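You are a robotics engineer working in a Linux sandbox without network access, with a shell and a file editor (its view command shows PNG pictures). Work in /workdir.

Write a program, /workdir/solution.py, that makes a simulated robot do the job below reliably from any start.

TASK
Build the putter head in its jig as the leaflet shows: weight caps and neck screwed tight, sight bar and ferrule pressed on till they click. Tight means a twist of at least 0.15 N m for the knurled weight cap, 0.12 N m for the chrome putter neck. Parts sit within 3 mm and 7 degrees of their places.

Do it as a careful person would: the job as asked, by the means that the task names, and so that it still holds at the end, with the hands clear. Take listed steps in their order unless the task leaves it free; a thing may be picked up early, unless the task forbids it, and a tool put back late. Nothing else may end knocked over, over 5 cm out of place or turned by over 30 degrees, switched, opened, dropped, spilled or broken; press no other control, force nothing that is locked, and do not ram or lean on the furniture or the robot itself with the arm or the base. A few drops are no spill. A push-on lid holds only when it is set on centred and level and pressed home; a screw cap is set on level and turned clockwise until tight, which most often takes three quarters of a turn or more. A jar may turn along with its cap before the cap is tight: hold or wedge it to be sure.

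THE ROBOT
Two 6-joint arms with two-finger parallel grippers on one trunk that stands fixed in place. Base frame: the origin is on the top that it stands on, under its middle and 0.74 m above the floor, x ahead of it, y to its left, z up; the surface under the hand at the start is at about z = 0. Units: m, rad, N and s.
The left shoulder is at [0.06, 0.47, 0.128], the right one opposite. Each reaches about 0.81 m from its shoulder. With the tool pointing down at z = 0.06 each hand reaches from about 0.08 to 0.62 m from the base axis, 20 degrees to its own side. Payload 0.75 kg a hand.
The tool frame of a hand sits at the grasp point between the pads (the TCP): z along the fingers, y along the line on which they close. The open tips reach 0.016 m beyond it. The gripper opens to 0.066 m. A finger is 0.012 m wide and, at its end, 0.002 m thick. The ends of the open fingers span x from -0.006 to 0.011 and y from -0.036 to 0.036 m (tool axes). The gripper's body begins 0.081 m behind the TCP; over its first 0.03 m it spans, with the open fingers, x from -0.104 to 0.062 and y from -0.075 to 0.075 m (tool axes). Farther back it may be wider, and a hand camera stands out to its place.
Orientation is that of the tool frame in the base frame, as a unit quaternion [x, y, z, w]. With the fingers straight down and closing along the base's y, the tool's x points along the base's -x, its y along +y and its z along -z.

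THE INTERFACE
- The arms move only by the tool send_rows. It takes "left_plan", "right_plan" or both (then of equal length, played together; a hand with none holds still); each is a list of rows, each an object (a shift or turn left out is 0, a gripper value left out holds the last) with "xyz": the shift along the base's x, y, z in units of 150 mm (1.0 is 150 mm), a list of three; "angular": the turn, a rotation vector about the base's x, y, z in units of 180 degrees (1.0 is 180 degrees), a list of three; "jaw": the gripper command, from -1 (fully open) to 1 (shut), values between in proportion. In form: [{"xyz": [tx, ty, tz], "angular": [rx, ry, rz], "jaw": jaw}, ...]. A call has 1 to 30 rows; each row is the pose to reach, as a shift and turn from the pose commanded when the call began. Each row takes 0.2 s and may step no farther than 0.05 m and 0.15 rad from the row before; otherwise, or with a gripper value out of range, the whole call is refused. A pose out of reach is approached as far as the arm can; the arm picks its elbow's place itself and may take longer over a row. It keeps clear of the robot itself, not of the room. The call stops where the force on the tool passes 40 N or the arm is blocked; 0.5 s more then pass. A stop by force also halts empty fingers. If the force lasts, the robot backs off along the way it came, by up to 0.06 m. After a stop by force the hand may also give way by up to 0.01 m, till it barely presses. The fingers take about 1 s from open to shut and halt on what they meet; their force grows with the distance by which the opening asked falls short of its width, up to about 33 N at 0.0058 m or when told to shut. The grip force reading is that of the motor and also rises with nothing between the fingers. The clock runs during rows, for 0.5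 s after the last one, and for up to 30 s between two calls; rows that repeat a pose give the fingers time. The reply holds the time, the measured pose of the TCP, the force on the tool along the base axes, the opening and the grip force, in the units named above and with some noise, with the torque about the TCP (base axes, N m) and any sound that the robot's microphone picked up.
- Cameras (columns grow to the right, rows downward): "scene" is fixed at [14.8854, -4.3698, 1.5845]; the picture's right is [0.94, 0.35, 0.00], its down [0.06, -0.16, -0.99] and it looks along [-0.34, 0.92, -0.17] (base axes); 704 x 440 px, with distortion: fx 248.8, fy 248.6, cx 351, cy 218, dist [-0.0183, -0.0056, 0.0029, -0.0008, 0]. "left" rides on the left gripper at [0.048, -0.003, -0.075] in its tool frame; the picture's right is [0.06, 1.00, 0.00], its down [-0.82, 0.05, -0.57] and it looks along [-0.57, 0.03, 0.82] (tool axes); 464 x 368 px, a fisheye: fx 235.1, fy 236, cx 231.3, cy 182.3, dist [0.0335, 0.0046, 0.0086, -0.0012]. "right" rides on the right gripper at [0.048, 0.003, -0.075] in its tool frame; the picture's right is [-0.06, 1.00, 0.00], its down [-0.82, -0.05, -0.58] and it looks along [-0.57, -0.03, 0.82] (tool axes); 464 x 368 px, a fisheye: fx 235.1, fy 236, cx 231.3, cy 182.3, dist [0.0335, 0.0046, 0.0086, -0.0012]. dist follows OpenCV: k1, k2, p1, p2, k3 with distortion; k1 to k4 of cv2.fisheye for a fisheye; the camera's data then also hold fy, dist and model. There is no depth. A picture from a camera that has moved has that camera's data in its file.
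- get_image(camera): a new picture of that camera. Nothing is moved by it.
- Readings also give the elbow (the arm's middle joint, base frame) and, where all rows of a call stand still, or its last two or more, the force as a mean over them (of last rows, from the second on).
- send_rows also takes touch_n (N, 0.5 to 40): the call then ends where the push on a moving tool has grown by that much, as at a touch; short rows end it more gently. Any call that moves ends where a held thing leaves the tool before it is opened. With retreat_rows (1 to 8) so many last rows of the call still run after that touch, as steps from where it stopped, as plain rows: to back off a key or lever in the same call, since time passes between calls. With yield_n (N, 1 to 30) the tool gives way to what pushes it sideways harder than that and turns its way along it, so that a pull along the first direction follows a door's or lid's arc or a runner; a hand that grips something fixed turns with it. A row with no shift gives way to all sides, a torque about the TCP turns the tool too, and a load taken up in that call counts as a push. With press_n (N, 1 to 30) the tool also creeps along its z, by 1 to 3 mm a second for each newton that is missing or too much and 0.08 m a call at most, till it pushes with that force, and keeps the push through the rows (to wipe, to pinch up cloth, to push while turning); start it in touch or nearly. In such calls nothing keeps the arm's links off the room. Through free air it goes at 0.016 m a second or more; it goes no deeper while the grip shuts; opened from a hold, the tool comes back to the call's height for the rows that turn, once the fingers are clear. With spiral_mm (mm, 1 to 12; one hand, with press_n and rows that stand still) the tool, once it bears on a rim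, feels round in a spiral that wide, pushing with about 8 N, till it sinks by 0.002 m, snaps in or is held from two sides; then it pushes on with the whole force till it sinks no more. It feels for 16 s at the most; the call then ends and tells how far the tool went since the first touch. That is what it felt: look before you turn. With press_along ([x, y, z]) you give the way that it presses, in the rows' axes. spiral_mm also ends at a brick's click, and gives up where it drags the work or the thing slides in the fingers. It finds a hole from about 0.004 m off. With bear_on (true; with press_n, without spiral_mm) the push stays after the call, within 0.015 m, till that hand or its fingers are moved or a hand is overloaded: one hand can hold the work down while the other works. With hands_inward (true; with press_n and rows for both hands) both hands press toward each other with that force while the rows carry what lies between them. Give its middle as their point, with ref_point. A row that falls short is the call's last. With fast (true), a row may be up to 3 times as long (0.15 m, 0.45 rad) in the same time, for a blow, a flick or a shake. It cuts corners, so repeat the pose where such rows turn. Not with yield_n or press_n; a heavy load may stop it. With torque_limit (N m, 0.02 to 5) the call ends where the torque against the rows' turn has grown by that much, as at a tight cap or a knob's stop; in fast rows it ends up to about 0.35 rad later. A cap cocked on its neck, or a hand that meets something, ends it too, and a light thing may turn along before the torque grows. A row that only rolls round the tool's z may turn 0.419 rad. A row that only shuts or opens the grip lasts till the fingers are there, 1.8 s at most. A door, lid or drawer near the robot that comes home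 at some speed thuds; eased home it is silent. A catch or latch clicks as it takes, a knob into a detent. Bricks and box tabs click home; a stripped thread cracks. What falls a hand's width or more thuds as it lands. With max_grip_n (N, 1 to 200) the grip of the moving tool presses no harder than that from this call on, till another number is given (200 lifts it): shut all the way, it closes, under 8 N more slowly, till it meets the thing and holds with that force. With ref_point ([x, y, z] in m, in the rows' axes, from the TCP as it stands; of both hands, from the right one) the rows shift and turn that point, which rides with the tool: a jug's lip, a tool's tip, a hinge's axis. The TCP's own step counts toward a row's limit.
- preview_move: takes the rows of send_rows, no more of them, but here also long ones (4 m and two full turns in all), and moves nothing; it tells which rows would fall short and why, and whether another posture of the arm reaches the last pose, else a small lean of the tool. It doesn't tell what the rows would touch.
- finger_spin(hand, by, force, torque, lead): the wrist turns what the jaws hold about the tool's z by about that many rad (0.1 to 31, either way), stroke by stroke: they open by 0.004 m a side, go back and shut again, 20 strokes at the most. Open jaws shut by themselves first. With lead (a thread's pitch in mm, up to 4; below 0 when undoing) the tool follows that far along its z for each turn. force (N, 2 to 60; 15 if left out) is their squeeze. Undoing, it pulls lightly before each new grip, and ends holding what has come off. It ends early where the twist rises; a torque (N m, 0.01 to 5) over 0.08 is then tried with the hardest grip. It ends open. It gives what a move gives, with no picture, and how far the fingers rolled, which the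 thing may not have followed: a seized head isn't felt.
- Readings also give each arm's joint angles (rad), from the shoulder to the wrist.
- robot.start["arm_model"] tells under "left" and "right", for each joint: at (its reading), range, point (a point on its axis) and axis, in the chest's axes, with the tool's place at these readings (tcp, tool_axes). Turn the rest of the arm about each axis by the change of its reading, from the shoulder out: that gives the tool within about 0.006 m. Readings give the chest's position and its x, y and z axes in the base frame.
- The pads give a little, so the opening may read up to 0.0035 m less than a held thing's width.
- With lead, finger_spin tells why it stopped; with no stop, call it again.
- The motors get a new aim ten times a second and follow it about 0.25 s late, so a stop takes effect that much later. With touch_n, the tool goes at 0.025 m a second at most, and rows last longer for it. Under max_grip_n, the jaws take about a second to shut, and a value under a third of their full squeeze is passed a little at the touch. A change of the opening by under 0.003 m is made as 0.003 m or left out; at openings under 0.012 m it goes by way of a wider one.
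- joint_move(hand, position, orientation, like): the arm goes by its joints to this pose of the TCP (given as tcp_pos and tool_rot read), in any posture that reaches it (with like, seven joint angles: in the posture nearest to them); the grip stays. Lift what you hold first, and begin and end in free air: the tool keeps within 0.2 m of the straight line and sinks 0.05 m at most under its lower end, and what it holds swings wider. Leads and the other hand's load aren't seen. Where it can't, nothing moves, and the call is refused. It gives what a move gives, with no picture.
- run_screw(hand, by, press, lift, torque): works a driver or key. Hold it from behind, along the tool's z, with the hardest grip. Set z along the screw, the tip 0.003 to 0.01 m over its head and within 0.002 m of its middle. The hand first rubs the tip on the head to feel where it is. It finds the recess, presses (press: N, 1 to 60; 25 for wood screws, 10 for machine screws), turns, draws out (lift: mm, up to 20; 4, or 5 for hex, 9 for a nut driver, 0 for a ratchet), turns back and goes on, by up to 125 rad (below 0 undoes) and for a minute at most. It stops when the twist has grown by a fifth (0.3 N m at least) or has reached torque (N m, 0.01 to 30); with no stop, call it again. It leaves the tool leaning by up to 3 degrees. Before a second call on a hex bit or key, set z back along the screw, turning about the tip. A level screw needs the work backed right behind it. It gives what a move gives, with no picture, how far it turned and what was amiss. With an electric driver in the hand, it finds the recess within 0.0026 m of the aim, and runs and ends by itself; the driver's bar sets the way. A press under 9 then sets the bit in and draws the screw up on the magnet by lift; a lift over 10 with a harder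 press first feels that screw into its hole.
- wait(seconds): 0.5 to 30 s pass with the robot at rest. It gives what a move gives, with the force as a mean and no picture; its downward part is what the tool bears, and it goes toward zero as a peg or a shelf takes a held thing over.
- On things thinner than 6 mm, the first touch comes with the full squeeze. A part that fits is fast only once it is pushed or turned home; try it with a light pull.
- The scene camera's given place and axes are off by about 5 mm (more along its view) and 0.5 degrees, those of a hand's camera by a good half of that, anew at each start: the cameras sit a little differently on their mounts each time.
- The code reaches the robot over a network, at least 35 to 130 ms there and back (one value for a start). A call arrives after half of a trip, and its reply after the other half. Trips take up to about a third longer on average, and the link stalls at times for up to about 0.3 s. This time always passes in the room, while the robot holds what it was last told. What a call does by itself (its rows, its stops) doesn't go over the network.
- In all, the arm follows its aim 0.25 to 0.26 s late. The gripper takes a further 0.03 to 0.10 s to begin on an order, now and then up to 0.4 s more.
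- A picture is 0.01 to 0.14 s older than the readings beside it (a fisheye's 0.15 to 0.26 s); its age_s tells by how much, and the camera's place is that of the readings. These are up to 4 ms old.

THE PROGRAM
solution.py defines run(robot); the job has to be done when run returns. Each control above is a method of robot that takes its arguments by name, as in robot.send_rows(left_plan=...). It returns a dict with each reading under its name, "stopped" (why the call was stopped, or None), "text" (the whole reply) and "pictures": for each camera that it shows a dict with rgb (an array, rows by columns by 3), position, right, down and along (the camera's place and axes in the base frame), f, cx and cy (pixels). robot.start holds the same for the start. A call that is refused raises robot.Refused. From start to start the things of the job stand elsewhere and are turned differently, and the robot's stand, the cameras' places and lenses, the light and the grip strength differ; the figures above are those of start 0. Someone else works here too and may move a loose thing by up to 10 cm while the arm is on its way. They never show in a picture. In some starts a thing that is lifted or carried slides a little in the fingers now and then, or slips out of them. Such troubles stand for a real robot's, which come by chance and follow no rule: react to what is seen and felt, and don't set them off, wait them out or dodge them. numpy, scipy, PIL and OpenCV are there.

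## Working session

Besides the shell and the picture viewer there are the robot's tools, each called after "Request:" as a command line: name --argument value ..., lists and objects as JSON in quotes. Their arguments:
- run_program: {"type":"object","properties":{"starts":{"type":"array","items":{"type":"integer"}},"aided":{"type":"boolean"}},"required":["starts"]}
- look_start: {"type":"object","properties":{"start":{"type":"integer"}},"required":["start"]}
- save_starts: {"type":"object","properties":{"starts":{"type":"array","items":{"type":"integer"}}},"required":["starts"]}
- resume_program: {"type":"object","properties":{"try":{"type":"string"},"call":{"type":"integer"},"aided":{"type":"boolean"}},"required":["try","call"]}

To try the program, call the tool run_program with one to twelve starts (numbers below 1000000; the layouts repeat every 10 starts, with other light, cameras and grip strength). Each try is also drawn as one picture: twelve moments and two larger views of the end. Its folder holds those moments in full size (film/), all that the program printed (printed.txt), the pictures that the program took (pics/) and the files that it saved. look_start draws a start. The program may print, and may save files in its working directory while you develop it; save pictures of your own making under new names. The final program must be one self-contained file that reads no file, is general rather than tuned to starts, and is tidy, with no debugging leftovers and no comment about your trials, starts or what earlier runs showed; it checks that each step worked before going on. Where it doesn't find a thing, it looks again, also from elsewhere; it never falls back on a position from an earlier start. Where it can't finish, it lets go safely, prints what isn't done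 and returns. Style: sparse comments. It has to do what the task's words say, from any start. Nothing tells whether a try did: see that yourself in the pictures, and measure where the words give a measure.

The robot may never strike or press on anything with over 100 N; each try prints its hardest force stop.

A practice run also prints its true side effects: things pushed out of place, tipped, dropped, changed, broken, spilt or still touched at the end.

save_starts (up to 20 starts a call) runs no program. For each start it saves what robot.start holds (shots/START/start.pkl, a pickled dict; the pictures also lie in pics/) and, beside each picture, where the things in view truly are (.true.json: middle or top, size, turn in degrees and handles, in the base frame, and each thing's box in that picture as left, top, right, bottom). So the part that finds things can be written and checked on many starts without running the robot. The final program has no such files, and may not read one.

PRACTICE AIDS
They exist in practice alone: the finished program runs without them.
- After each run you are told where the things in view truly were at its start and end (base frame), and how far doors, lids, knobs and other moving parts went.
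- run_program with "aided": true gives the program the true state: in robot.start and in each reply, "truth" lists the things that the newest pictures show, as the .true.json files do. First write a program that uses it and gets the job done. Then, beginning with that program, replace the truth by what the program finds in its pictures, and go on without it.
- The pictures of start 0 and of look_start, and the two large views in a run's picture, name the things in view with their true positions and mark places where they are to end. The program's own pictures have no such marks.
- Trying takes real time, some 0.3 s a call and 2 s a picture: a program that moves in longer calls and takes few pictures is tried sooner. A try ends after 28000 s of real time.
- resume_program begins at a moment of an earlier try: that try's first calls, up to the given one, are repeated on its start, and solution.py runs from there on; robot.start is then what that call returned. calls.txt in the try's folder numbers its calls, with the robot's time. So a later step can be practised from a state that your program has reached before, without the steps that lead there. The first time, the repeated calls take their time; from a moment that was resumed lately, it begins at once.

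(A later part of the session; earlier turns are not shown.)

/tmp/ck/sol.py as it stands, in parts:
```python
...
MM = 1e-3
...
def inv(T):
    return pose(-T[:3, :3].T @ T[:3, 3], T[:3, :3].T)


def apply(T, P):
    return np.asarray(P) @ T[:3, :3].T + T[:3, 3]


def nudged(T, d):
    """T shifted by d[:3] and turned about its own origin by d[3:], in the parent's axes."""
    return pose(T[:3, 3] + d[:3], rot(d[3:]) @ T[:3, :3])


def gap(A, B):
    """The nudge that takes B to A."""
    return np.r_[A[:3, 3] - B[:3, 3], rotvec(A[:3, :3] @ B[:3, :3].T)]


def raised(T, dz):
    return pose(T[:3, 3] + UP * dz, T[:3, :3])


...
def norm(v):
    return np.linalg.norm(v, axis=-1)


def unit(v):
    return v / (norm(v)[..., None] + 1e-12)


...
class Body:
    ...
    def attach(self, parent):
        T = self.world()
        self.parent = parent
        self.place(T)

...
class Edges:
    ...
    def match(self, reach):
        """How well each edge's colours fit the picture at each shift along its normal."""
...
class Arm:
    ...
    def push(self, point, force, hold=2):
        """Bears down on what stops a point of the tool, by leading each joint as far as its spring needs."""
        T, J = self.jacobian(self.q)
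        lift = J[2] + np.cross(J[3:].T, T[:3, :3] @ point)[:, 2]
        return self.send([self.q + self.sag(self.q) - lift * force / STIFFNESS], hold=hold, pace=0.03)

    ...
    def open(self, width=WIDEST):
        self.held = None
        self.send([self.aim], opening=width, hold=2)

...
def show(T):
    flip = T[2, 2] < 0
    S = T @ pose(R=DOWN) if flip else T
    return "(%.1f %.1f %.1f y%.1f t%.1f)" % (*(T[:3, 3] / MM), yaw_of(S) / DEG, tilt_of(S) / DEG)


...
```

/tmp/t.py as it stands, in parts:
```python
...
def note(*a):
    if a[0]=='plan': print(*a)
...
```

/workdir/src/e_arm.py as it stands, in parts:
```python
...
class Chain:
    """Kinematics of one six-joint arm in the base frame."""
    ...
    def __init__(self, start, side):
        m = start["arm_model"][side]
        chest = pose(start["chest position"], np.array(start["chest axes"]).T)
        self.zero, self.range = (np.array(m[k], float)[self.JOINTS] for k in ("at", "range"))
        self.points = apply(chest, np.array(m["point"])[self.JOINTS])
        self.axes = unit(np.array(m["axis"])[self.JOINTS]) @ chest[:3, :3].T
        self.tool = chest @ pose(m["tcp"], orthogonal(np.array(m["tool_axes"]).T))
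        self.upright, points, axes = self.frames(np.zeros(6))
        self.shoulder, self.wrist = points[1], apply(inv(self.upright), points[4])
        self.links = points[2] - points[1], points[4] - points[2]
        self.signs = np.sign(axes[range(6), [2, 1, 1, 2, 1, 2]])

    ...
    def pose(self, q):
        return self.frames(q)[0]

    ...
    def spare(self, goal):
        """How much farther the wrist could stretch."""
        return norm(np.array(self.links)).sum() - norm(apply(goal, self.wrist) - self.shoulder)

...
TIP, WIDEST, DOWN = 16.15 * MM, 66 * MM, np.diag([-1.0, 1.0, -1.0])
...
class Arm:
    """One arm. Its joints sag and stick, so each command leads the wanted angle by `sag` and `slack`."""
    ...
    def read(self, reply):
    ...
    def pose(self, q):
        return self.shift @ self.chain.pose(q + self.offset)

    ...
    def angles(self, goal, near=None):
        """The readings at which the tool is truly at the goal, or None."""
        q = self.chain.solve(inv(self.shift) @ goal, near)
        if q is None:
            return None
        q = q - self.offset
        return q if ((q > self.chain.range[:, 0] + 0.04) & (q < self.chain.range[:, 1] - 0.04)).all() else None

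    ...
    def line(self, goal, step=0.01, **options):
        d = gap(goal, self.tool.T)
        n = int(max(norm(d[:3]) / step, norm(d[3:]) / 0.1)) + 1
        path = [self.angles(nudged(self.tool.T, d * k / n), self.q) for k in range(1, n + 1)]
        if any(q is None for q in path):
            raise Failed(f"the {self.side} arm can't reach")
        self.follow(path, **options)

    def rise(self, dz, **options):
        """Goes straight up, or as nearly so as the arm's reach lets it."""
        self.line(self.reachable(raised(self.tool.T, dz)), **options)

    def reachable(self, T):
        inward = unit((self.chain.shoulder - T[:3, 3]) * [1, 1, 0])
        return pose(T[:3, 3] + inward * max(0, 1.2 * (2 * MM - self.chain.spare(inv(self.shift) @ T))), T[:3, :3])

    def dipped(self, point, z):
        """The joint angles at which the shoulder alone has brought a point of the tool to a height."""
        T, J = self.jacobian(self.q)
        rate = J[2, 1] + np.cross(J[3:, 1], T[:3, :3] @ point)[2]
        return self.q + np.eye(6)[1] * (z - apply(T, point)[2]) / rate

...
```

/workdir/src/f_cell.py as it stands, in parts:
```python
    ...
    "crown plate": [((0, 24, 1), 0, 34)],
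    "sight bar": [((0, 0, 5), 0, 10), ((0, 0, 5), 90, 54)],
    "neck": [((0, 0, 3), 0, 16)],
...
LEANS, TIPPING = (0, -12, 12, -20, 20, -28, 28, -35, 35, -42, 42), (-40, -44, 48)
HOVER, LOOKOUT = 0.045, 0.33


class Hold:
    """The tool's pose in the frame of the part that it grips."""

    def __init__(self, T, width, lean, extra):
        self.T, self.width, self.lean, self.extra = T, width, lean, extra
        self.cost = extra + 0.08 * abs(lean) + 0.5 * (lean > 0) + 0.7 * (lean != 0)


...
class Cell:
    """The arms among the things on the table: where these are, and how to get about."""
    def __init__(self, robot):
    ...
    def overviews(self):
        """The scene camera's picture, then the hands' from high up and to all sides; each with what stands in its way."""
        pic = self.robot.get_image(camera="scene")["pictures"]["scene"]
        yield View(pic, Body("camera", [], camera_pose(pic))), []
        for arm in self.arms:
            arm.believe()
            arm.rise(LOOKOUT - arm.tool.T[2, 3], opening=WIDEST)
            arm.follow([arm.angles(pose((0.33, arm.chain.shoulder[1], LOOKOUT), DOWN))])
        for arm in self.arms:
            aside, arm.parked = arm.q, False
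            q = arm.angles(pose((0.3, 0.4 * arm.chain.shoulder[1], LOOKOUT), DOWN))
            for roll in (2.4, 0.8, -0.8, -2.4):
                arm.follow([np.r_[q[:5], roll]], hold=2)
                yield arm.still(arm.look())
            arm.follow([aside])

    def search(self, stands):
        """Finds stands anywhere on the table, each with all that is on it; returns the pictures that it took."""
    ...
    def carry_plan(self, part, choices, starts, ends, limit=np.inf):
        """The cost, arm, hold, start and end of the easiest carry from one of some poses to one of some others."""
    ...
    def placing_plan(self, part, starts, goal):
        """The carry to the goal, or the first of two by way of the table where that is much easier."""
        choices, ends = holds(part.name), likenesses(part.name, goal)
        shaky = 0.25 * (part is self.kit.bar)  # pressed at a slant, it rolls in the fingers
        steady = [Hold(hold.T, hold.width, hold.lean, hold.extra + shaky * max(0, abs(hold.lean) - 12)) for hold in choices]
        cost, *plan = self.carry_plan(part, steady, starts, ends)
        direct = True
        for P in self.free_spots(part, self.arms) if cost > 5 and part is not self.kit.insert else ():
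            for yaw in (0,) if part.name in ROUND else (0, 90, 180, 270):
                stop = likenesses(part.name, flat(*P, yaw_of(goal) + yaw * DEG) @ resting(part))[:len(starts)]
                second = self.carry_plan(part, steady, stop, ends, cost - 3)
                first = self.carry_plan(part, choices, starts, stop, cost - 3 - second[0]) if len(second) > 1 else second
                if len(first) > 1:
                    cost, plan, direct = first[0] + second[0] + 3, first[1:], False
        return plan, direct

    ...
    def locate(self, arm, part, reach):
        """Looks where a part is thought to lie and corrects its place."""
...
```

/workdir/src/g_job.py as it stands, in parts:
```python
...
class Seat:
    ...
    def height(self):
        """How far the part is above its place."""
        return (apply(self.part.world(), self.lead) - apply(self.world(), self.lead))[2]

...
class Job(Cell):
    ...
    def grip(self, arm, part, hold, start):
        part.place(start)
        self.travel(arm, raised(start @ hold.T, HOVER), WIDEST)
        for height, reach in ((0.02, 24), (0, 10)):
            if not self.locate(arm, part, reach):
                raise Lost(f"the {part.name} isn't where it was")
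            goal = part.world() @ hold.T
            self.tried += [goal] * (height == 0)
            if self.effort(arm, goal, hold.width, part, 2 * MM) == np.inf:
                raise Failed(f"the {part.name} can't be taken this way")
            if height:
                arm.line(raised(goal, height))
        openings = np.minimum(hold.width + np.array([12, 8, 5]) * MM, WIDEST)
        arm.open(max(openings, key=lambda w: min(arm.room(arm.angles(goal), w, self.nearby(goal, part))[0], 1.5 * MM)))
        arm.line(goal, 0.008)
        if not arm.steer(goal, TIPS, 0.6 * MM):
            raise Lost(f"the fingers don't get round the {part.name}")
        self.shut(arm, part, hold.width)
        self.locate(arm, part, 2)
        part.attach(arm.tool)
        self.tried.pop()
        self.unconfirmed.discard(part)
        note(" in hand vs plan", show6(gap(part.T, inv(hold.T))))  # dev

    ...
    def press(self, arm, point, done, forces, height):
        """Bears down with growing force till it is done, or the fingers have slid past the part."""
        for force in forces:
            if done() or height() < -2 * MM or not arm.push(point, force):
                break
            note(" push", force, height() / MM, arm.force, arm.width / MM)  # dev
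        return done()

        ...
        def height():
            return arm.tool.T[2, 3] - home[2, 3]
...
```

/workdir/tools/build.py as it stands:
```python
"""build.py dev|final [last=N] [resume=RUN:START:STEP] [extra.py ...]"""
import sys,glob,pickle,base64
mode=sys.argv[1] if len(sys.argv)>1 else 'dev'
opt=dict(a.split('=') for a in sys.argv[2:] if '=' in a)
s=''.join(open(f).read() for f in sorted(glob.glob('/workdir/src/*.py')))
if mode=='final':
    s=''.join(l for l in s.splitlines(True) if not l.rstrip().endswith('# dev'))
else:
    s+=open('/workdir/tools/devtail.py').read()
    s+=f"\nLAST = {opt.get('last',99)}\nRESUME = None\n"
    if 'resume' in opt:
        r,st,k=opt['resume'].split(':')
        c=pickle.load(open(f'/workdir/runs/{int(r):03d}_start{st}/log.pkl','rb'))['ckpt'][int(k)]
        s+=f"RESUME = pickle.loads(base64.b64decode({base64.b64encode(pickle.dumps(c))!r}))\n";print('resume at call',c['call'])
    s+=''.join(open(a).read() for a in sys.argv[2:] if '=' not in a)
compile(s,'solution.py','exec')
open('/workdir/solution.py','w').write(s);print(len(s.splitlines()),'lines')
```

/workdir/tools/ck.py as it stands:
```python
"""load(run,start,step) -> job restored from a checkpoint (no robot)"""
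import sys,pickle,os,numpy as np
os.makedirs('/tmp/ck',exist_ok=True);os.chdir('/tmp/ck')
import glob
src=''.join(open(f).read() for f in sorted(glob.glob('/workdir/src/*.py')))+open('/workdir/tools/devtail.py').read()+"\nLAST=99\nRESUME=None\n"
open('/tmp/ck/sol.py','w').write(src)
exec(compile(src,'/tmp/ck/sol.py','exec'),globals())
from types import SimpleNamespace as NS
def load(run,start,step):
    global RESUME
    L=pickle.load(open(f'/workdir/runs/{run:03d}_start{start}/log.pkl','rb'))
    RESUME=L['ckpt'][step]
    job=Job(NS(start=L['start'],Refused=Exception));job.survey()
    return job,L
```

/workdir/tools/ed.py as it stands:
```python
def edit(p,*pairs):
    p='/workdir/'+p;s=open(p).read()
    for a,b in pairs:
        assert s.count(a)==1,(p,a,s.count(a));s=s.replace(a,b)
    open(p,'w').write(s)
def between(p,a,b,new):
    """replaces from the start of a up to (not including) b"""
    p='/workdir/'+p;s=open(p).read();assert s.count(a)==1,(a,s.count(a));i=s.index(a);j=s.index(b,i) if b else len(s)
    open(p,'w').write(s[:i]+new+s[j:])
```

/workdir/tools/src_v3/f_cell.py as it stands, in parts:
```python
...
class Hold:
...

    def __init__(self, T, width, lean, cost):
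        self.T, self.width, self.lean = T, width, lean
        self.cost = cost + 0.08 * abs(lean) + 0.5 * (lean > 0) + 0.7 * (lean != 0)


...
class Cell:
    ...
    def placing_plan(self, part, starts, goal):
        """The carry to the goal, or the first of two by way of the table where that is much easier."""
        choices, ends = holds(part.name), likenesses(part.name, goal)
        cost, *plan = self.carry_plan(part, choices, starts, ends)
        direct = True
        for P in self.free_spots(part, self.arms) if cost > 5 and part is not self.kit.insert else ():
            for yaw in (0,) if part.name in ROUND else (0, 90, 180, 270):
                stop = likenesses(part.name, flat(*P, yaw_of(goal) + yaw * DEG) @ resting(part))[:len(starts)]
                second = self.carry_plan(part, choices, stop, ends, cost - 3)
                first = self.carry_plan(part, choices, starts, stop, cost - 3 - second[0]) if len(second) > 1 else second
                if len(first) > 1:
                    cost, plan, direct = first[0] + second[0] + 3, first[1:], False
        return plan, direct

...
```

```bash
cd /workdir && python3 - <<'E'
import sys; sys.path.insert(0,'tools')
from ed import edit,between
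edit('src/f_cell.py',
("""        shaky = 0.25 * (part is self.kit.bar)  # pressed at a slant, it rolls in the fingers
        steady = [Hold(hold.T, hold.width, hold.lean, hold.extra + shaky * max(0, abs(hold.lean) - 12)) for hold in choices]
""",""),
("cost, *plan = self.carry_plan(part, steady, starts, ends)","cost, *plan = self.carry_plan(part, choices, starts, ends)"),
("second = self.carry_plan(part, steady, stop","second = self.carry_plan(part, choices, stop"),
("""    def __init__(self, T, width, lean, extra):
        self.T, self.width, self.lean, self.extra = T, width, lean, extra
        self.cost = extra + 0.08""","""    def __init__(self, T, width, lean, cost):
        self.T, self.width, self.lean = T, width, lean
        self.cost = cost + 0.08"""))
import re,glob,collections,numpy as np
np.set_printoptions(precision=2,suppress=True,linewidth=200)
R=collections.defaultdict(list)
for f in glob.glob('runs/01[79]_start*/notes.txt'):
    after=False
    for l in open(f):
        m=re.match(r'#\d+ plan (\D+) \(.*?\) (\w+) lean (\S+) w (\S+) (\w+)',l)
        if m: name,lean,o=m[1],int(m[3]),None;key=(name,'0' if lean==0 else '+' if lean>0 else '-');pr=False
        if ' shut ' in l: after=True;o=None
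        m=re.match(r'#\d+ orient \w+ \D+ ([\d.]+) \[(\S+) (\S+) (\S+)',l)
        if m and after: o=[float(x) for x in m.groups()]
        m=re.search(r'in hand vs plan \[(\S+) (\S+) (\S+)',l)
        if m: after=False;row=(o or [np.nan]*4)+[float(x) for x in m.groups()]+[lean];pr=True
        m=re.search(r'PROBE.*-> \[(\S+) (\S+) (\S+)',l)
        if m and pr: pr=False;R[key].append(row+[float(m[3])])
for k in sorted(R):
    a=np.array(R[k]);print(k,len(a),'share min %.2f'%np.nanmin(a[:,0]),'dz rms/max %.2f %.2f'%(np.sqrt(np.nanmean(a[:,3]**2)),np.nanmax(abs(a[:,3]))),'hand y mean/sd/max %.2f %.2f %.2f'%(a[:,5].mean(),a[:,5].std(),abs(a[:,5]).max()),'leans',sorted(set(a[:,7].astype(int).tolist())))
print(np.array(R['sight bar','+']));print(np.array(R['sight bar','0'])[:,-1])
E
```

```text
('brass ring', '+') 10 share min 0.71 dz rms/max 0.40 0.84 hand y mean/sd/max 0.11 0.11 0.26 leans [20, 35]
('brass ring', '0') 36 share min 0.65 dz rms/max 0.28 0.58 hand y mean/sd/max -0.09 0.11 0.32 leans [0]
('crown plate', '+') 1 share min 0.63 dz rms/max 1.03 1.03 hand y mean/sd/max -0.05 0.00 0.05 leans [35]
('crown plate', '-') 1 share min 0.81 dz rms/max 1.13 1.13 hand y mean/sd/max -0.37 0.00 0.37 leans [-35]
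('crown plate', '0') 21 share min 0.75 dz rms/max 0.31 0.72 hand y mean/sd/max -0.17 0.11 0.36 leans [0]
('damper', '+') 5 share min 0.63 dz rms/max 0.33 0.44 hand y mean/sd/max 0.01 0.31 0.53 leans [42]
('damper', '0') 18 share min 0.64 dz rms/max 0.21 0.49 hand y mean/sd/max -0.08 0.15 0.37 leans [0]
('face insert', '+') 18 share min 0.60 dz rms/max 0.31 0.72 hand y mean/sd/max -0.21 0.19 0.50 leans [20]
('face insert', '0') 5 share min 0.70 dz rms/max 0.58 1.14 hand y mean/sd/max -0.15 0.06 0.24 leans [0]
('ferrule', '+') 4 share min 0.75 dz rms/max 0.50 0.60 hand y mean/sd/max 0.12 0.04 0.16 leans [28]
('ferrule', '0') 17 share min 0.74 dz rms/max 0.29 0.71 hand y mean/sd/max -0.15 0.09 0.34 leans [0]
('frame', '+') 2 share min 0.55 dz rms/max 0.76 1.04 hand y mean/sd/max 0.12 0.11 0.24 leans [12]
('frame', '-') 2 share min 0.69 dz rms/max 0.20 0.25 hand y mean/sd/max -0.07 0.07 0.15 leans [-12]
('frame', '0') 21 share min 0.45 dz rms/max 0.19 0.56 hand y mean/sd/max -0.05 0.13 0.27 leans [0]
('neck', '+') 4 share min 0.59 dz rms/max 0.34 0.49 hand y mean/sd/max -0.08 0.59 0.83 leans [28]
('neck', '0') 18 share min 0.68 dz rms/max 0.28 0.53 hand y mean/sd/max -0.03 0.15 0.38 leans [0]
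('red ring', '+') 7 share min 0.56 dz rms/max 0.59 0.90 hand y mean/sd/max 0.04 0.04 0.11 leans [20, 35]
('red ring', '-') 7 share min 0.74 dz rms/max 0.19 0.29 hand y mean/sd/max -0.06 0.12 0.28 leans [-35, -12]
('red ring', '0') 32 share min 0.64 dz rms/max 0.26 0.65 hand y mean/sd/max -0.12 0.10 0.45 leans [0]
('sight bar', '+') 7 share min 0.56 dz rms/max 1.77 2.62 hand y mean/sd/max 0.40 0.52 1.11 leans [28, 35]
('sight bar', '0') 18 share min 0.63 dz rms/max 0.42 1.04 hand y mean/sd/max -0.13 0.08 0.32 leans [0]
('weight cap', '+') 10 share min 0.68 dz rms/max 0.28 0.57 hand y mean/sd/max 0.07 0.28 0.75 leans [20, 35]
('weight cap', '0') 36 share min 0.68 dz rms/max 0.24 0.67 hand y mean/sd/max -0.13 0.14 0.44 leans [0]
[[ 0.62  1.86 -0.71 -2.62  0.32  1.11 -3.75 28.    1.85]
 [ 0.71  0.31 -0.32 -1.09  0.35 -0.35 -1.13 28.   -0.81]
 [ 0.7   0.39 -0.31 -0.43  0.1   0.15 -0.55 35.   -0.7 ]
 [ 0.66  1.21 -0.62 -1.44  0.49  0.84 -2.8  28.    0.38]
 [ 0.56  1.39 -0.78 -2.31  0.01  0.93 -2.75 35.    1.97]
 [  nan   nan   nan   nan  0.65  0.18 -0.09 35.   -1.64]
 [  nan   nan   nan   nan -1.42 -0.08  0.78 35.   -2.38]]
[-1.34 -1.6  -1.56 -1.41 -2.16 -1.71 -1.69 -1.42 -2.28 -1.85 -1.92 -1.42 -1.64 -2.47 -2.33 -1.71 -1.65 -1.85]
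```

```bash
cd /workdir && python3 - <<'E'
import sys; sys.path.insert(0,'tools')
from ed import edit,between
edit('src/g_job.py',
("""        self.locate(arm, part, 2)
        part.attach(arm.tool)
""","""        if hold.lean < STEEP:
            self.locate(arm, part, 2)
        part.attach(arm.tool)
        if hold.lean >= STEEP:
            part.T = nudged(part.T, gap(inv(hold.T), part.T) * [0, 1, 0, 1, 0, 1])
"""),
("""        \"\"\"Bears down with growing force till it is done, or the fingers have slid past the part.\"\"\"
        for force in forces:
            if done() or height() < -2 * MM or not arm.push(point, force):
                break
""","""        \"\"\"Bears down with growing force till it is done, or the fingers slide past the part or skid off it.\"\"\"
        start = apply(arm.tool.T, point)
        for force in forces:
            skid = norm((apply(arm.tool.T, point) - start)[:2])
            if done() or height() < -2 * MM or skid > 2.5 * MM or not arm.push(point, force):
                break
"""),
("""            note(" push", force, height() / MM, arm.force, arm.width / MM)  # dev""","""            note(" push", force, height() / MM, arm.force, arm.width / MM, "skid", norm((apply(arm.tool.T, point) - start)[:2]) / MM)  # dev"""))
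edit('src/f_cell.py',
("HOVER, LOOKOUT = 0.045, 0.33\n","""STEEP = 25  # from this lean on, the camera looks too level to tell how far off a gripped part lies
HOVER, LOOKOUT = 0.045, 0.33
"""))
E
cat > tools/x_blind.py <<'E'

# dev test: the scene camera shows nothing
real_overviews = Cell.overviews


def overviews(self):
    for view, hand in real_overviews(self):
        if not hand:
            view.rgb[:] = 90
        yield view, hand


Cell.overviews = overviews
E
python3 tools/build.py dev last=1 tools/x_blind.py && timeout 550 python3 tools/fake.py 6 2>&1 | tail -5; grep "ways\|Trace" /tmp/fake/notes.txt
```

```text
2234 lines
Not finished: the jig is nowhere to be seen. Not fitted: frame, damper, face insert, brass ring, brass ring, red ring, red ring, weight cap, weight cap, crown plate, sight bar, neck, ferrule.
calls 27 pics 9 cpu 27
```

Request:
run_program --starts '[206,101,102,104,105,109,110]' --aided true

```text
start 206: the program ran to its end; ended at 132 s after 56 calls; force stops 0; side effects: none; picture: runs/020_start206/film.png
truly, at the start (base frame, m): black putter frame middle [0.166, 0.026, 0.018], turned -75.0 degrees; blue damper block middle [0.367, -0.302, 0.015], turned -84.0 degrees; brass weight ring middle [0.244, -0.28, 0.012], turned -84.0 degrees; red weight ring middle [0.256, -0.399, 0.012], turned -84.0 degrees; brass weight ring middle [0.25, -0.339, 0.012], turned -84.0 degrees; red weight ring middle [0.262, -0.459, 0.012], turned -84.0 degrees; white crown plate middle [0.222, 0.197, 0.02], turned -81.0 degrees; knurled weight cap middle [0.304, -0.274, 0.014], turned -84.0 degrees; knurled weight cap middle [0.31, -0.333, 0.014], turned -84.0 degrees; red sight bar middle [0.378, -0.407, 0.013],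 turned 6.0 degrees; chrome putter neck middle [0.316, -0.393, 0.039], turned -84.0 degrees; black ferrule middle [0.322, -0.453, 0.016], turned -84.0 degrees; wooden peg board middle [0.31, -0.363, 0.008], turned -84.0 degrees; leaflet middle [0.549, -0.235, 0.133], turned -95.0 degrees; wooden plate rest middle [0.212, 0.195, 0.008], turned -81.0 degrees
truly, at the end (base frame, m): black putter frame middle [0.285, -0.13, 0.032], turned -90.0 degrees; orange face insert middle [0.138, 0.183, 0.02], turned -81.0 degrees; blue damper block middle [0.367, -0.302, 0.015], turned -84.0 degrees; brass weight ring middle [0.244, -0.28, 0.012], turned -84.0 degrees; red weight ring middle [0.256, -0.399, 0.012], turned -84.0 degrees; brass weight ring middle [0.25, -0.339, 0.012], turned -84.0 degrees; red weight ring middle [0.262, -0.459, 0.012], turned -84.0 degrees; white crown plate middle [0.222, 0.197, 0.02], turned -81.0 degrees; knurled weight cap middle [0.304, -0.274, 0.014], turned -84.0 degrees; knurled weight cap middle [0.31, -0.333, 0.014], turned -84.0 degrees; red sight bar middle [0.378, -0.407, 0.013], turned 6.0 degrees; chrome putter neck middle [0.316, -0.393, 0.039], turned -84.0 degrees; black ferrule middle [0.322, -0.453, 0.016], turned -84.0 degrees; wooden peg board middle [0.31, -0.363, 0.008], turned -84.0 degrees; leaflet middle [0.549, -0.235, 0.133], turned -95.0 degrees; wooden plate rest middle [0.212, 0.195, 0.008], turned -81.0 degrees
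frame:27 calls 56 pics 17 cpu 33

start 101: the program ran to its end; ended at 138 s after 61 calls; force stops 0; side effects: none; picture: runs/020_start101/film.png
truly, at the start (base frame, m): black putter frame middle [0.248, 0.048, 0.018], turned -89.0 degrees; orange face insert middle [0.171, 0.206, 0.02], turned -99.0 degrees; blue damper block middle [0.382, -0.369, 0.015], turned -97.0 degrees; brass weight ring middle [0.267, -0.318, 0.012], turned -97.0 degrees; red weight ring middle [0.252, -0.437, 0.012], turned -97.0 degrees; brass weight ring middle [0.26, -0.378, 0.012], turned -97.0 degrees; red weight ring middle [0.244, -0.497, 0.012], turned -97.0 degrees; white crown plate middle [0.255, 0.193, 0.02], turned -99.0 degrees; knurled weight cap middle [0.327, -0.326, 0.014], turned -97.0 degrees; knurled weight cap middle [0.319, -0.386, 0.014], turned -97.0 degrees; red sight bar middle [0.368, -0.473, 0.013], turned -7.0 degrees; chrome putter neck middle [0.312, -0.445, 0.039], turned -97.0 degrees; black ferrule middle [0.304, -0.505, 0.016], turned -97.0 degrees; wooden peg board middle [0.313, -0.415, 0.008], turned -97.0 degrees; leaflet middle [0.584, -0.231, 0.133], turned -89.0 degrees; wooden plate rest middle [0.245, 0.194, 0.008], turned -99.0 degrees
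truly, at the end (base frame, m): black putter frame middle [0.285, -0.13, 0.032], turned -90.0 degrees; orange face insert middle [0.171, 0.206, 0.02], turned -99.0 degrees; blue damper block middle [0.382, -0.369, 0.015], turned -97.0 degrees; brass weight ring middle [0.267, -0.318, 0.012], turned -97.0 degrees; red weight ring middle [0.252, -0.437, 0.012], turned -97.0 degrees; brass weight ring middle [0.26, -0.378, 0.012], turned -97.0 degrees; red weight ring middle [0.244, -0.497, 0.012], turned -97.0 degrees; white crown plate middle [0.255, 0.193, 0.02], turned -99.0 degrees; knurled weight cap middle [0.327, -0.326, 0.014], turned -97.0 degrees; knurled weight cap middle [0.319, -0.386, 0.014], turned -97.0 degrees; red sight bar middle [0.368, -0.473, 0.013], turned -7.0 degrees; chrome putter neck middle [0.312, -0.445, 0.039], turned -97.0 degrees; black ferrule middle [0.304, -0.505, 0.016], turned -97.0 degrees; wooden peg board middle [0.313, -0.415, 0.008], turned -97.0 degrees; leaflet middle [0.584, -0.231, 0.133], turned -89.0 degrees; wooden plate rest middle [0.245, 0.194, 0.008], turned -99.0 degrees
frame:32 calls 61 pics 17 cpu 33

start 102: the program ran to its end; ended at 135 s after 60 calls; force stops 0; side effects: none; picture: runs/020_start102/film.png
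truly, at the start (base frame, m): black putter frame middle [0.178, 0.061, 0.018], turned -97.0 degrees; orange face insert middle [0.115, 0.194, 0.02], turned -63.0 degrees; blue damper block middle [0.334, -0.345, 0.015], turned -77.0 degrees; brass weight ring middle [0.209, -0.339, 0.012], turned -77.0 degrees; red weight ring middle [0.236, -0.455, 0.012], turned -77.0 degrees; brass weight ring middle [0.222, -0.397, 0.012], turned -77.0 degrees; red weight ring middle [0.25, -0.514, 0.012], turned -77.0 degrees; white crown plate middle [0.191, 0.232, 0.02], turned -63.0 degrees; knurled weight cap middle [0.267, -0.325, 0.014], turned -77.0 degrees; knurled weight cap middle [0.281, -0.383, 0.014], turned -77.0 degrees; red sight bar middle [0.357, -0.448, 0.013], turned 13.0 degrees; chrome putter neck middle [0.294, -0.442, 0.039], turned -77.0 degrees; black ferrule middle [0.308, -0.5, 0.016], turned -77.0 degrees; wooden peg board middle [0.285, -0.413, 0.008], turned -77.0 degrees; leaflet middle [0.519, -0.218, 0.133], turned -88.0 degrees; wooden plate rest middle [0.182, 0.228, 0.008], turned -63.0 degrees
truly, at the end (base frame, m): black putter frame middle [0.235, -0.13, 0.032], turned -90.0 degrees; orange face insert middle [0.115, 0.194, 0.02], turned -63.0 degrees; blue damper block middle [0.334, -0.345, 0.015], turned -77.0 degrees; brass weight ring middle [0.209, -0.339, 0.012], turned -77.0 degrees; red weight ring middle [0.236, -0.455, 0.012], turned -77.0 degrees; brass weight ring middle [0.222, -0.397, 0.012], turned -77.0 degrees; red weight ring middle [0.25, -0.514, 0.012], turned -77.0 degrees; white crown plate middle [0.191, 0.232, 0.02], turned -63.0 degrees; knurled weight cap middle [0.267, -0.325, 0.014], turned -77.0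 degrees; knurled weight cap middle [0.281, -0.383, 0.014], turned -77.0 degrees; red sight bar middle [0.357, -0.448, 0.013], turned 13.0 degrees; chrome putter neck middle [0.294, -0.442, 0.039], turned -77.0 degrees; black ferrule middle [0.308, -0.5, 0.016], turned -77.0 degrees; wooden peg board middle [0.285, -0.413, 0.008], turned -77.0 degrees; leaflet middle [0.519, -0.218, 0.133], turned -88.0 degrees; wooden plate rest middle [0.182, 0.228, 0.008], turned -63.0 degrees
frame:31 calls 60 pics 17 cpu 33

start 104: the program ran to its end; ended at 135 s after 58 calls; force stops 0; side effects: none; picture: runs/020_start104/film.png
truly, at the start (base frame, m): black putter frame middle [0.303, 0.06, 0.018], turned -89.0 degrees; orange face insert middle [0.122, 0.216, 0.02], turned -89.0 degrees; blue damper block middle [0.309, -0.32, 0.015], turned -88.0 degrees; brass weight ring middle [0.188, -0.289, 0.012], turned -88.0 degrees; red weight ring middle [0.192, -0.409, 0.012], turned -88.0 degrees; brass weight ring middle [0.19, -0.349, 0.012], turned -88.0 degrees; red weight ring middle [0.194, -0.469, 0.012], turned -88.0 degrees; white crown plate middle [0.207, 0.217, 0.02], turned -89.0 degrees; knurled weight cap middle [0.248, -0.287, 0.014], turned -88.0 degrees; knurled weight cap middle [0.25, -0.347, 0.014], turned -88.0 degrees; red sight bar middle [0.313, -0.425, 0.013], turned 2.0 degrees; chrome putter neck middle [0.252, -0.407, 0.039], turned -88.0 degrees; black ferrule middle [0.254, -0.467, 0.016], turned -88.0 degrees; wooden peg board middle [0.248, -0.377, 0.008], turned -88.0 degrees; wooden plate rest middle [0.197, 0.217, 0.008], turned -89.0 degrees; leaflet middle [0.543, -0.048, 0.133], turned -86.0 degrees
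truly, at the end (base frame, m): black putter frame middle [0.285, -0.13, 0.032], turned -90.0 degrees; orange face insert middle [0.122, 0.216, 0.02], turned -89.0 degrees; blue damper block middle [0.309, -0.32, 0.015], turned -88.0 degrees; brass weight ring middle [0.188, -0.289, 0.012], turned -88.0 degrees; red weight ring middle [0.192, -0.409, 0.012], turned -88.0 degrees; brass weight ring middle [0.19, -0.349, 0.012], turned -88.0 degrees; red weight ring middle [0.194, -0.469, 0.012], turned -88.0 degrees; white crown plate middle [0.207, 0.217, 0.02], turned -89.0 degrees; knurled weight cap middle [0.248, -0.287, 0.014], turned -88.0 degrees; knurled weight cap middle [0.25, -0.347, 0.014], turned -88.0 degrees; red sight bar middle [0.313, -0.425, 0.013], turned 2.0 degrees; chrome putter neck middle [0.252, -0.407, 0.039], turned -88.0 degrees; black ferrule middle [0.254, -0.467, 0.016], turned -88.0 degrees; wooden peg board middle [0.248, -0.377, 0.008], turned -88.0 degrees; wooden plate rest middle [0.197, 0.217, 0.008], turned -89.0 degrees
frame:29 calls 58 pics 17 cpu 34

start 105: the program ran to its end; ended at 16 s after 5 calls; force stops 0; side effects: none; picture: runs/020_start105/film.png
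truly, at the start (base frame, m): black putter frame middle [0.14, 0.005, 0.018], turned -122.0 degrees; orange face insert middle [0.285, 0.12, 0.02], turned -80.0 degrees; blue damper block middle [0.349, -0.32, 0.015], turned -91.0 degrees; brass weight ring middle [0.229, -0.283, 0.012], turned -91.0 degrees; red weight ring middle [0.228, -0.403, 0.012], turned -91.0 degrees; brass weight ring middle [0.228, -0.343, 0.012], turned -91.0 degrees; red weight ring middle [0.227, -0.463, 0.012], turned -91.0 degrees; white crown plate middle [0.369, 0.135, 0.02], turned -80.0 degrees; knurled weight cap middle [0.289, -0.284, 0.014], turned -91.0 degrees; knurled weight cap middle [0.288, -0.344, 0.014], turned -91.0 degrees; red sight bar middle [0.347, -0.425, 0.013], turned -1.0 degrees; chrome putter neck middle [0.288, -0.404, 0.039], turned -91.0 degrees; black ferrule middle [0.287, -0.464, 0.016], turned -91.0 degrees; wooden plate rest middle [0.359, 0.133, 0.008], turned -80.0 degrees; wooden peg board middle [0.285, -0.374, 0.008], turned -91.0 degrees; leaflet middle [0.544, -0.203, 0.133], turned -103.0 degrees
truly, at the end (base frame, m): black putter frame middle [0.14, 0.005, 0.018], turned -122.0 degrees; orange face insert middle [0.285, 0.12, 0.02], turned -80.0 degrees; blue damper block middle [0.349, -0.32, 0.015], turned -91.0 degrees; brass weight ring middle [0.229, -0.283, 0.012], turned -91.0 degrees; red weight ring middle [0.228, -0.403, 0.012], turned -91.0 degrees; brass weight ring middle [0.228, -0.343, 0.012], turned -91.0 degrees; red weight ring middle [0.227, -0.463, 0.012], turned -91.0 degrees; white crown plate middle [0.369, 0.135, 0.02], turned -80.0 degrees; knurled weight cap middle [0.289, -0.284, 0.014], turned -91.0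 degrees; knurled weight cap middle [0.288, -0.344, 0.014], turned -91.0 degrees; red sight bar middle [0.347, -0.425, 0.013], turned -1.0 degrees; chrome putter neck middle [0.288, -0.404, 0.039], turned -91.0 degrees; black ferrule middle [0.287, -0.464, 0.016], turned -91.0 degrees; wooden peg board middle [0.285, -0.374, 0.008], turned -91.0 degrees; leaflet middle [0.544, -0.203, 0.133], turned -103.0 degrees
Not finished: the left arm can't reach. Not fitted: frame, damper, face insert, brass ring, brass ring, red ring, red ring, weight cap, weight cap, crown plate, sight bar, neck, ferrule.
calls 5 pics 1 cpu 4

start 109: the program ran to its end; ended at 127 s after 53 calls; force stops 0; side effects: none; picture: runs/020_start109/film.png
truly, at the start (base frame, m): black putter frame middle [0.157, 0.023, 0.018], turned -73.0 degrees; orange face insert middle [0.329, 0.079, 0.02], turned -54.0 degrees; blue damper block middle [0.331, -0.345, 0.015], turned -95.0 degrees; brass weight ring middle [0.215, -0.299, 0.012], turned -95.0 degrees; red weight ring middle [0.204, -0.418, 0.012], turned -95.0 degrees; brass weight ring middle [0.21, -0.358, 0.012], turned -95.0 degrees; red weight ring middle [0.199, -0.478, 0.012], turned -95.0 degrees; white crown plate middle [0.397, 0.129, 0.02], turned -54.0 degrees; knurled weight cap middle [0.275, -0.304, 0.014], turned -95.0 degrees; knurled weight cap middle [0.269, -0.364, 0.014], turned -95.0 degrees; red sight bar middle [0.322, -0.449, 0.013], turned -5.0 degrees; chrome putter neck middle [0.264, -0.424, 0.039], turned -95.0 degrees; black ferrule middle [0.258, -0.483, 0.016], turned -95.0 degrees; wooden peg board middle [0.264, -0.394, 0.008], turned -95.0 degrees; leaflet middle [0.535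, -0.234, 0.133], turned -97.0 degrees; wooden plate rest middle [0.389, 0.123, 0.008], turned -54.0 degrees
truly, at the end (base frame, m): black putter frame middle [0.285, -0.13, 0.032], turned -90.0 degrees; orange face insert middle [0.329, 0.079, 0.02], turned -54.0 degrees; blue damper block middle [0.331, -0.345, 0.015], turned -95.0 degrees; brass weight ring middle [0.215, -0.299, 0.012], turned -95.0 degrees; red weight ring middle [0.204, -0.418, 0.012], turned -95.0 degrees; brass weight ring middle [0.21, -0.358, 0.012], turned -95.0 degrees; red weight ring middle [0.199, -0.478, 0.012], turned -95.0 degrees; white crown plate middle [0.397, 0.129, 0.02], turned -54.0 degrees; knurled weight cap middle [0.275, -0.304, 0.014], turned -95.0 degrees; knurled weight cap middle [0.269, -0.364, 0.014], turned -95.0 degrees; red sight bar middle [0.322, -0.449, 0.013], turned -5.0 degrees; chrome putter neck middle [0.264, -0.424, 0.039], turned -95.0 degrees; black ferrule middle [0.258, -0.483, 0.016], turned -95.0 degrees; wooden peg board middle [0.264, -0.394, 0.008], turned -95.0 degrees; leaflet middle [0.535, -0.234, 0.133], turned -97.0 degrees
frame:24 calls 53 pics 17 cpu 34

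start 110: the program ran to its end; ended at 12 s after 3 calls; force stops 0; side effects: none; picture: runs/020_start110/film.png
truly, at the start (base frame, m): black putter frame middle [0.368, -0.303, 0.018], turned 102.0 degrees; orange face insert middle [0.379, -0.513, 0.02], turned 65.0 degrees; blue damper block middle [0.355, 0.103, 0.015], turned 65.0 degrees; brass weight ring middle [0.448, 0.02, 0.012], turned 65.0 degrees; red weight ring middle [0.5, 0.128, 0.012], turned 65.0 degrees; brass weight ring middle [0.474, 0.074, 0.012], turned 65.0 degrees; red weight ring middle [0.526, 0.182, 0.012], turned 65.0 degrees; white crown plate middle [0.301, -0.478, 0.02], turned 65.0 degrees; knurled weight cap middle [0.394, 0.045, 0.014], turned 65.0 degrees; knurled weight cap middle [0.42, 0.1, 0.014], turned 65.0 degrees; red sight bar middle [0.4, 0.198, 0.013], turned 155.0 degrees; chrome putter neck middle [0.446, 0.154, 0.039], turned 65.0 degrees; black ferrule middle [0.471, 0.208, 0.016], turned 65.0 degrees; leaflet middle [0.166, -0.152, 0.133], turned 92.0 degrees; wooden peg board middle [0.435, 0.126, 0.008], turned 65.0 degrees; wooden plate rest middle [0.31, -0.482, 0.008], turned 65.0 degrees
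truly, at the end (base frame, m): black putter frame middle [0.368, -0.303, 0.018], turned 102.0 degrees; orange face insert middle [0.379, -0.513, 0.02], turned 65.0 degrees; blue damper block middle [0.355, 0.103, 0.015], turned 65.0 degrees; brass weight ring middle [0.448, 0.02, 0.012], turned 65.0 degrees; red weight ring middle [0.5, 0.128, 0.012], turned 65.0 degrees; brass weight ring middle [0.474, 0.074, 0.012], turned 65.0 degrees; red weight ring middle [0.526, 0.182, 0.012], turned 65.0 degrees; white crown plate middle [0.301, -0.478, 0.02], turned 65.0 degrees; knurled weight cap middle [0.394, 0.045, 0.014], turned 65.0 degrees; knurled weight cap middle [0.42, 0.1, 0.014], turned 65.0 degrees; red sight bar middle [0.4, 0.198, 0.013], turned 155.0 degrees; chrome putter neck middle [0.446, 0.154, 0.039], turned 65.0 degrees; black ferrule middle [0.471, 0.208, 0.016], turned 65.0 degrees; wooden plate rest middle [0.31, -0.482, 0.008], turned 65.0 degrees
Not finished: the right arm can't reach. Not fitted: frame, damper, face insert, brass ring, brass ring, red ring, red ring, weight cap, weight cap, crown plate, sight bar, neck, ferrule.
calls 3 pics 1 cpu 4
```

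```bash
cd /workdir && grep -h "ways\|leaflet" runs/020_start*/notes.txt; for s in 206 101 102 104 109; do for n in jig frame "peg board" "plate rest"; do grep "search . $n" runs/020_start$s/notes.txt | sed -E "s/.*$n //" | sort -r | awk 'NR==1{x=substr($2,2);y=$3;a=substr($5,2);printf "%s",$1} {d=sqrt((substr($2,2)-x)^2+($3-y)^2);e=substr($5,2)-a;e=e<0?-e:e; if(!f&&(d>30||(e>30&&e<330))){f=1;printf "/%s  ",$1}}'; done; echo; done
python3 - <<'E'
import sys; sys.path.insert(0,'tools')
from ed import edit,between
between('src/e_arm.py',"    def reachable(self, T):","    def dipped(",'''    def reachable(self, T):
        """The pose, drawn in level toward the shoulder as far as is needed to reach it."""
        to = apply(inv(self.shift) @ T, self.chain.wrist) - self.chain.shoulder
        most = np.sqrt(max(0.01, (self.chain.length - 2.5 * MM) ** 2 - to[2] ** 2))
        return pose(T[:3, 3] - unit(to * [1, 1, 0]) * max(0, norm(to[:2]) - most), T[:3, :3])

''')
edit('src/e_arm.py',("""        self.signs = np.sign(""","""        self.length = norm(np.array(self.links)).sum()
        self.signs = np.sign("""),("return norm(np.array(self.links)).sum() - norm(","return self.length - norm("))
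E
cat > /tmp/t.py <<'E'
exec(open('/workdir/tools/ck.py').read())
S=[pickle.load(open(f,'rb')) for f in glob.glob('/workdir/shots/*/start.pkl')]+[pickle.load(open(f,'rb'))['start'] for f in glob.glob('/workdir/runs/019*/log.pkl')]
bad=0
for st in S:
    for side in ('left','right'):
        a=Arm(None,side,st);a.follow=lambda path,**k:None
        try: a.rise(LOOKOUT-a.tool.T[2,3])
        except Failed: bad+=1;print(show(a.tool.T),a.q)
        for P in ((0.33,a.chain.shoulder[1],LOOKOUT),(0.3,0.4*a.chain.shoulder[1],LOOKOUT)):
            assert a.angles(pose(P,DOWN)) is not None
print(len(S),bad,a.chain.spare(pose(P,DOWN)),a.chain.shoulder,a.chain.length, np.ptp([Chain(s,'left').shoulder for s in S],axis=0))
E
python3 /tmp/t.py
```

```text
#25 leaflet (597.0 -222.0 0.0 y-86.5 t0.0)
#28 ways [0.77, 0.52]
#25 leaflet (520.0 -238.0 0.0 y-92.5 t0.0)
#28 ways [0.8, 0.56]
#25 leaflet (550.0 -46.0 0.0 y-86.0 t0.0)
#28 ways [0.71, 0.47]
#25 leaflet (536.0 -240.0 0.0 y-98.5 t0.0)
#28 ways [0.71, 0.45]
#25 leaflet (550.0 -234.0 0.0 y-93.5 t0.0)
#28 ways [0.67, 0.41]
0.86/0.63  0.83/0.45  0.89/0.54  0.93/0.48  
0.89/0.68  0.83/0.46  0.89/0.68  0.94/0.48  
0.90/0.71  0.78/0.34  0.88/0.81  0.91/0.81  
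0.89/0.68  0.80/0.45  0.84/0.78  0.93/0.52  
0.87/0.66  0.66/0.40  0.88/0.55  0.92/0.43  
(287.6 -3.4 211.3 y-0.5 t1.4) [1.12 0.76 0.45 0.   1.96 1.11]
(287.5 -5.7 211.4 y-0.5 t1.4) [1.12 0.78 0.4  0.   1.98 1.12]
(338.3 -96.0 212.7 y0.4 t1.3) [0.93 0.4  1.06 0.   1.7  0.92]
(331.8 -117.5 242.7 y0.3 t1.1) [ 0.91  0.33  1.07 -0.    1.76  0.91]
(287.8 -9.2 211.3 y-0.5 t1.4) [1.13 0.86 0.26 0.   2.05 1.12]
(287.2 -6.2 211.2 y-0.6 t1.4) [1.13 0.79 0.39 0.   1.99 1.12]
(287.8 -6.2 211.3 y-0.5 t1.4) [1.12 0.79 0.38 0.   1.99 1.12]
(287.6 -10.7 210.5 y-0.5 t1.3) [1.13 0.9  0.18 0.   2.09 1.12]
(335.7 -104.2 212.8 y0.4 t1.3) [ 0.93  0.37  1.11 -0.    1.68  0.92]
(287.4 -7.6 211.1 y-0.6 t1.4) [1.13 0.81 0.35 0.   2.01 1.12]
(287.1 -10.1 211.0 y-0.5 t1.2) [1.13 0.86 0.26 0.   2.04 1.12]
(287.7 -3.6 211.5 y-0.5 t1.3) [1.12 0.76 0.45 0.   1.96 1.11]
(333.1 -114.5 242.9 y0.4 t1.2) [0.91 0.34 1.05 0.   1.77 0.91]
(331.7 121.0 213.3 y-0.4 t1.2) [0.91 0.3  1.21 0.   1.65 0.9 ]
56 14 0.05946636541226469 [ 0.06 -0.47  0.13] 0.6059100355634162 [0. 0. 0.]
```

```bash
cd /workdir && python3 - <<'E'
import sys; sys.path.insert(0,'tools')
from ed import edit,between
edit('src/e_arm.py',("def reachable(self, T):","def reachable(self, T, spare=2.5 * MM):"),("(self.chain.length - 2.5 * MM)","(self.chain.length - spare)"))
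edit('src/f_cell.py',("arm.rise(LOOKOUT - arm.tool.T[2, 3], opening=WIDEST)","arm.line(arm.reachable(raised(arm.tool.T, LOOKOUT - arm.tool.T[2, 3]), 0.04), opening=WIDEST)"))
E
cat > /tmp/t.py <<'E'
exec(open('/workdir/tools/ck.py').read())
S=[pickle.load(open(f,'rb')) for f in glob.glob('/workdir/shots/*/start.pkl')]+[pickle.load(open(f,'rb'))['start'] for f in glob.glob('/workdir/runs/019*/log.pkl')]
bad=0;M=[]
for st in S:
    for side in ('left','right'):
        a=Arm(None,side,st);a.follow=lambda path,**k:M.append(np.max(path,axis=0)[4])
        try: a.line(a.reachable(raised(a.tool.T, LOOKOUT - a.tool.T[2, 3]), 0.04))
        except Failed: bad+=1;print(show(a.tool.T),a.q)
print(len(S),bad,max(M),a.chain.range.T)
# limits of a plain rise at full stretch
for z in (0.1,0.125,0.15,0.18,0.2,0.25):
    T=a.reachable(pose((0.8,-0.47,z),DOWN));print(z,T[0,3]-0.06,a.angles(T))
E
python3 /tmp/t.py
```

```text
56 0 2.0165823293415133 [[-3.05 -1.82  0.03 -3.05 -1.83 -3.05]
 [ 3.05  1.22  3.11  3.05  2.2   3.05]]
0.1 0.5783509617944058 [ 0.    1.    0.38  0.    1.77 -0.  ]
0.125 0.5703330581310626 [ 0.    0.95  0.38  0.    1.81 -0.  ]
0.15 0.5610882429538608 [ 0.    0.91  0.38  0.    1.86 -0.  ]
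0.18 0.5482870024485194 [ 0.    0.85  0.38  0.    1.91 -0.  ]
0.2 0.5386569227167326 [ 0.    0.82  0.38  0.    1.95 -0.  ]
0.25 0.5103761060703726 [ 0.    0.72  0.38  0.    2.04 -0.  ]
```

```bash
cd /workdir && python3 tools/build.py dev resume=19:200:10; head -c 300 runs/019_start200/calls.txt; sed -n '680,683p' runs/019_start200/calls.txt
```

```text
resume at call 681
2225 lines
1 0.6 s get_image
2 8.6 s send_rows
3 11.7 s send_rows
4 11.8 s get_image
5 16.1 s send_rows
6 16.2 s get_image
7 18.4 s send_rows
8 18.4 s get_image
9 20.3 s send_rows
10 21.9 s send_rows
11 23.3 s send_rows
12 23.4 s get_image
13 25.2 s send_rows
14 26.4 s send_rows
15 29.6 s send_rows
16 29.6 s g680 1108.1 s send_rows
681 1108.2 s get_image
682 1113.8 s send_rows
683 1117.9 s send_rows
```

Request:
resume_program --try "019_start200" --call 681 --aided true

```text
start 200: the program ran to its end; ended at 1773 s after 427 calls; force stops 0; side effects: none; picture: runs/021_start200/film.png
truly, at the start (base frame, m): black putter frame middle [0.368, -0.303, 0.018], turned 102.0 degrees; orange face insert middle [0.379, -0.513, 0.02], turned 65.0 degrees; blue damper block middle [0.355, 0.103, 0.015], turned 65.0 degrees; brass weight ring middle [0.448, 0.02, 0.012], turned 65.0 degrees; red weight ring middle [0.5, 0.128, 0.012], turned 65.0 degrees; brass weight ring middle [0.474, 0.074, 0.012], turned 65.0 degrees; red weight ring middle [0.526, 0.182, 0.012], turned 65.0 degrees; white crown plate middle [0.301, -0.478, 0.02], turned 65.0 degrees; knurled weight cap middle [0.394, 0.045, 0.014], turned 65.0 degrees; knurled weight cap middle [0.42, 0.1, 0.014], turned 65.0 degrees; red sight bar middle [0.4, 0.198, 0.013], turned 155.0 degrees; chrome putter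 neck middle [0.446, 0.154, 0.039], turned 65.0 degrees; black ferrule middle [0.471, 0.208, 0.016], turned 65.0 degrees; leaflet middle [0.166, -0.152, 0.133], turned 92.0 degrees; wooden peg board middle [0.435, 0.126, 0.008], turned 65.0 degrees; wooden plate rest middle [0.31, -0.482, 0.008], turned 65.0 degrees
truly, at the end (base frame, m): black putter frame middle [0.364, -0.121, 0.032], turned 90.0 degrees; orange face insert middle [0.41, -0.12, 0.029], turned 90.0 degrees; red weight ring middle [0.333, -0.159, 0.03], turned 85.0 degrees; brass weight ring middle [0.332, -0.082, 0.022], turned -23.0 degrees; red weight ring middle [0.333, -0.082, 0.03], turned 52.0 degrees; white crown plate middle [0.363, -0.12, 0.038], turned 90.0 degrees; knurled weight cap middle [0.332, -0.082, 0.04], turned 23.0 degrees; knurled weight cap middle [0.332, -0.16, 0.04], turned 41.0 degrees; red sight bar middle [0.353, -0.121, 0.045], turned 89.0 degrees; chrome putter neck middle [0.398, -0.076, 0.071], turned 26.0 degrees; black ferrule middle [0.399, -0.075, 0.091], turned -4.0 degrees; wooden plate rest middle [0.312, -0.482, 0.008], turned 66.0 degrees
Not finished: the ferrule isn't home. Not fitted: ferrule.
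sight:37 neck:195 ferru:FAILED calls 427 pics 50 cpu 30
```

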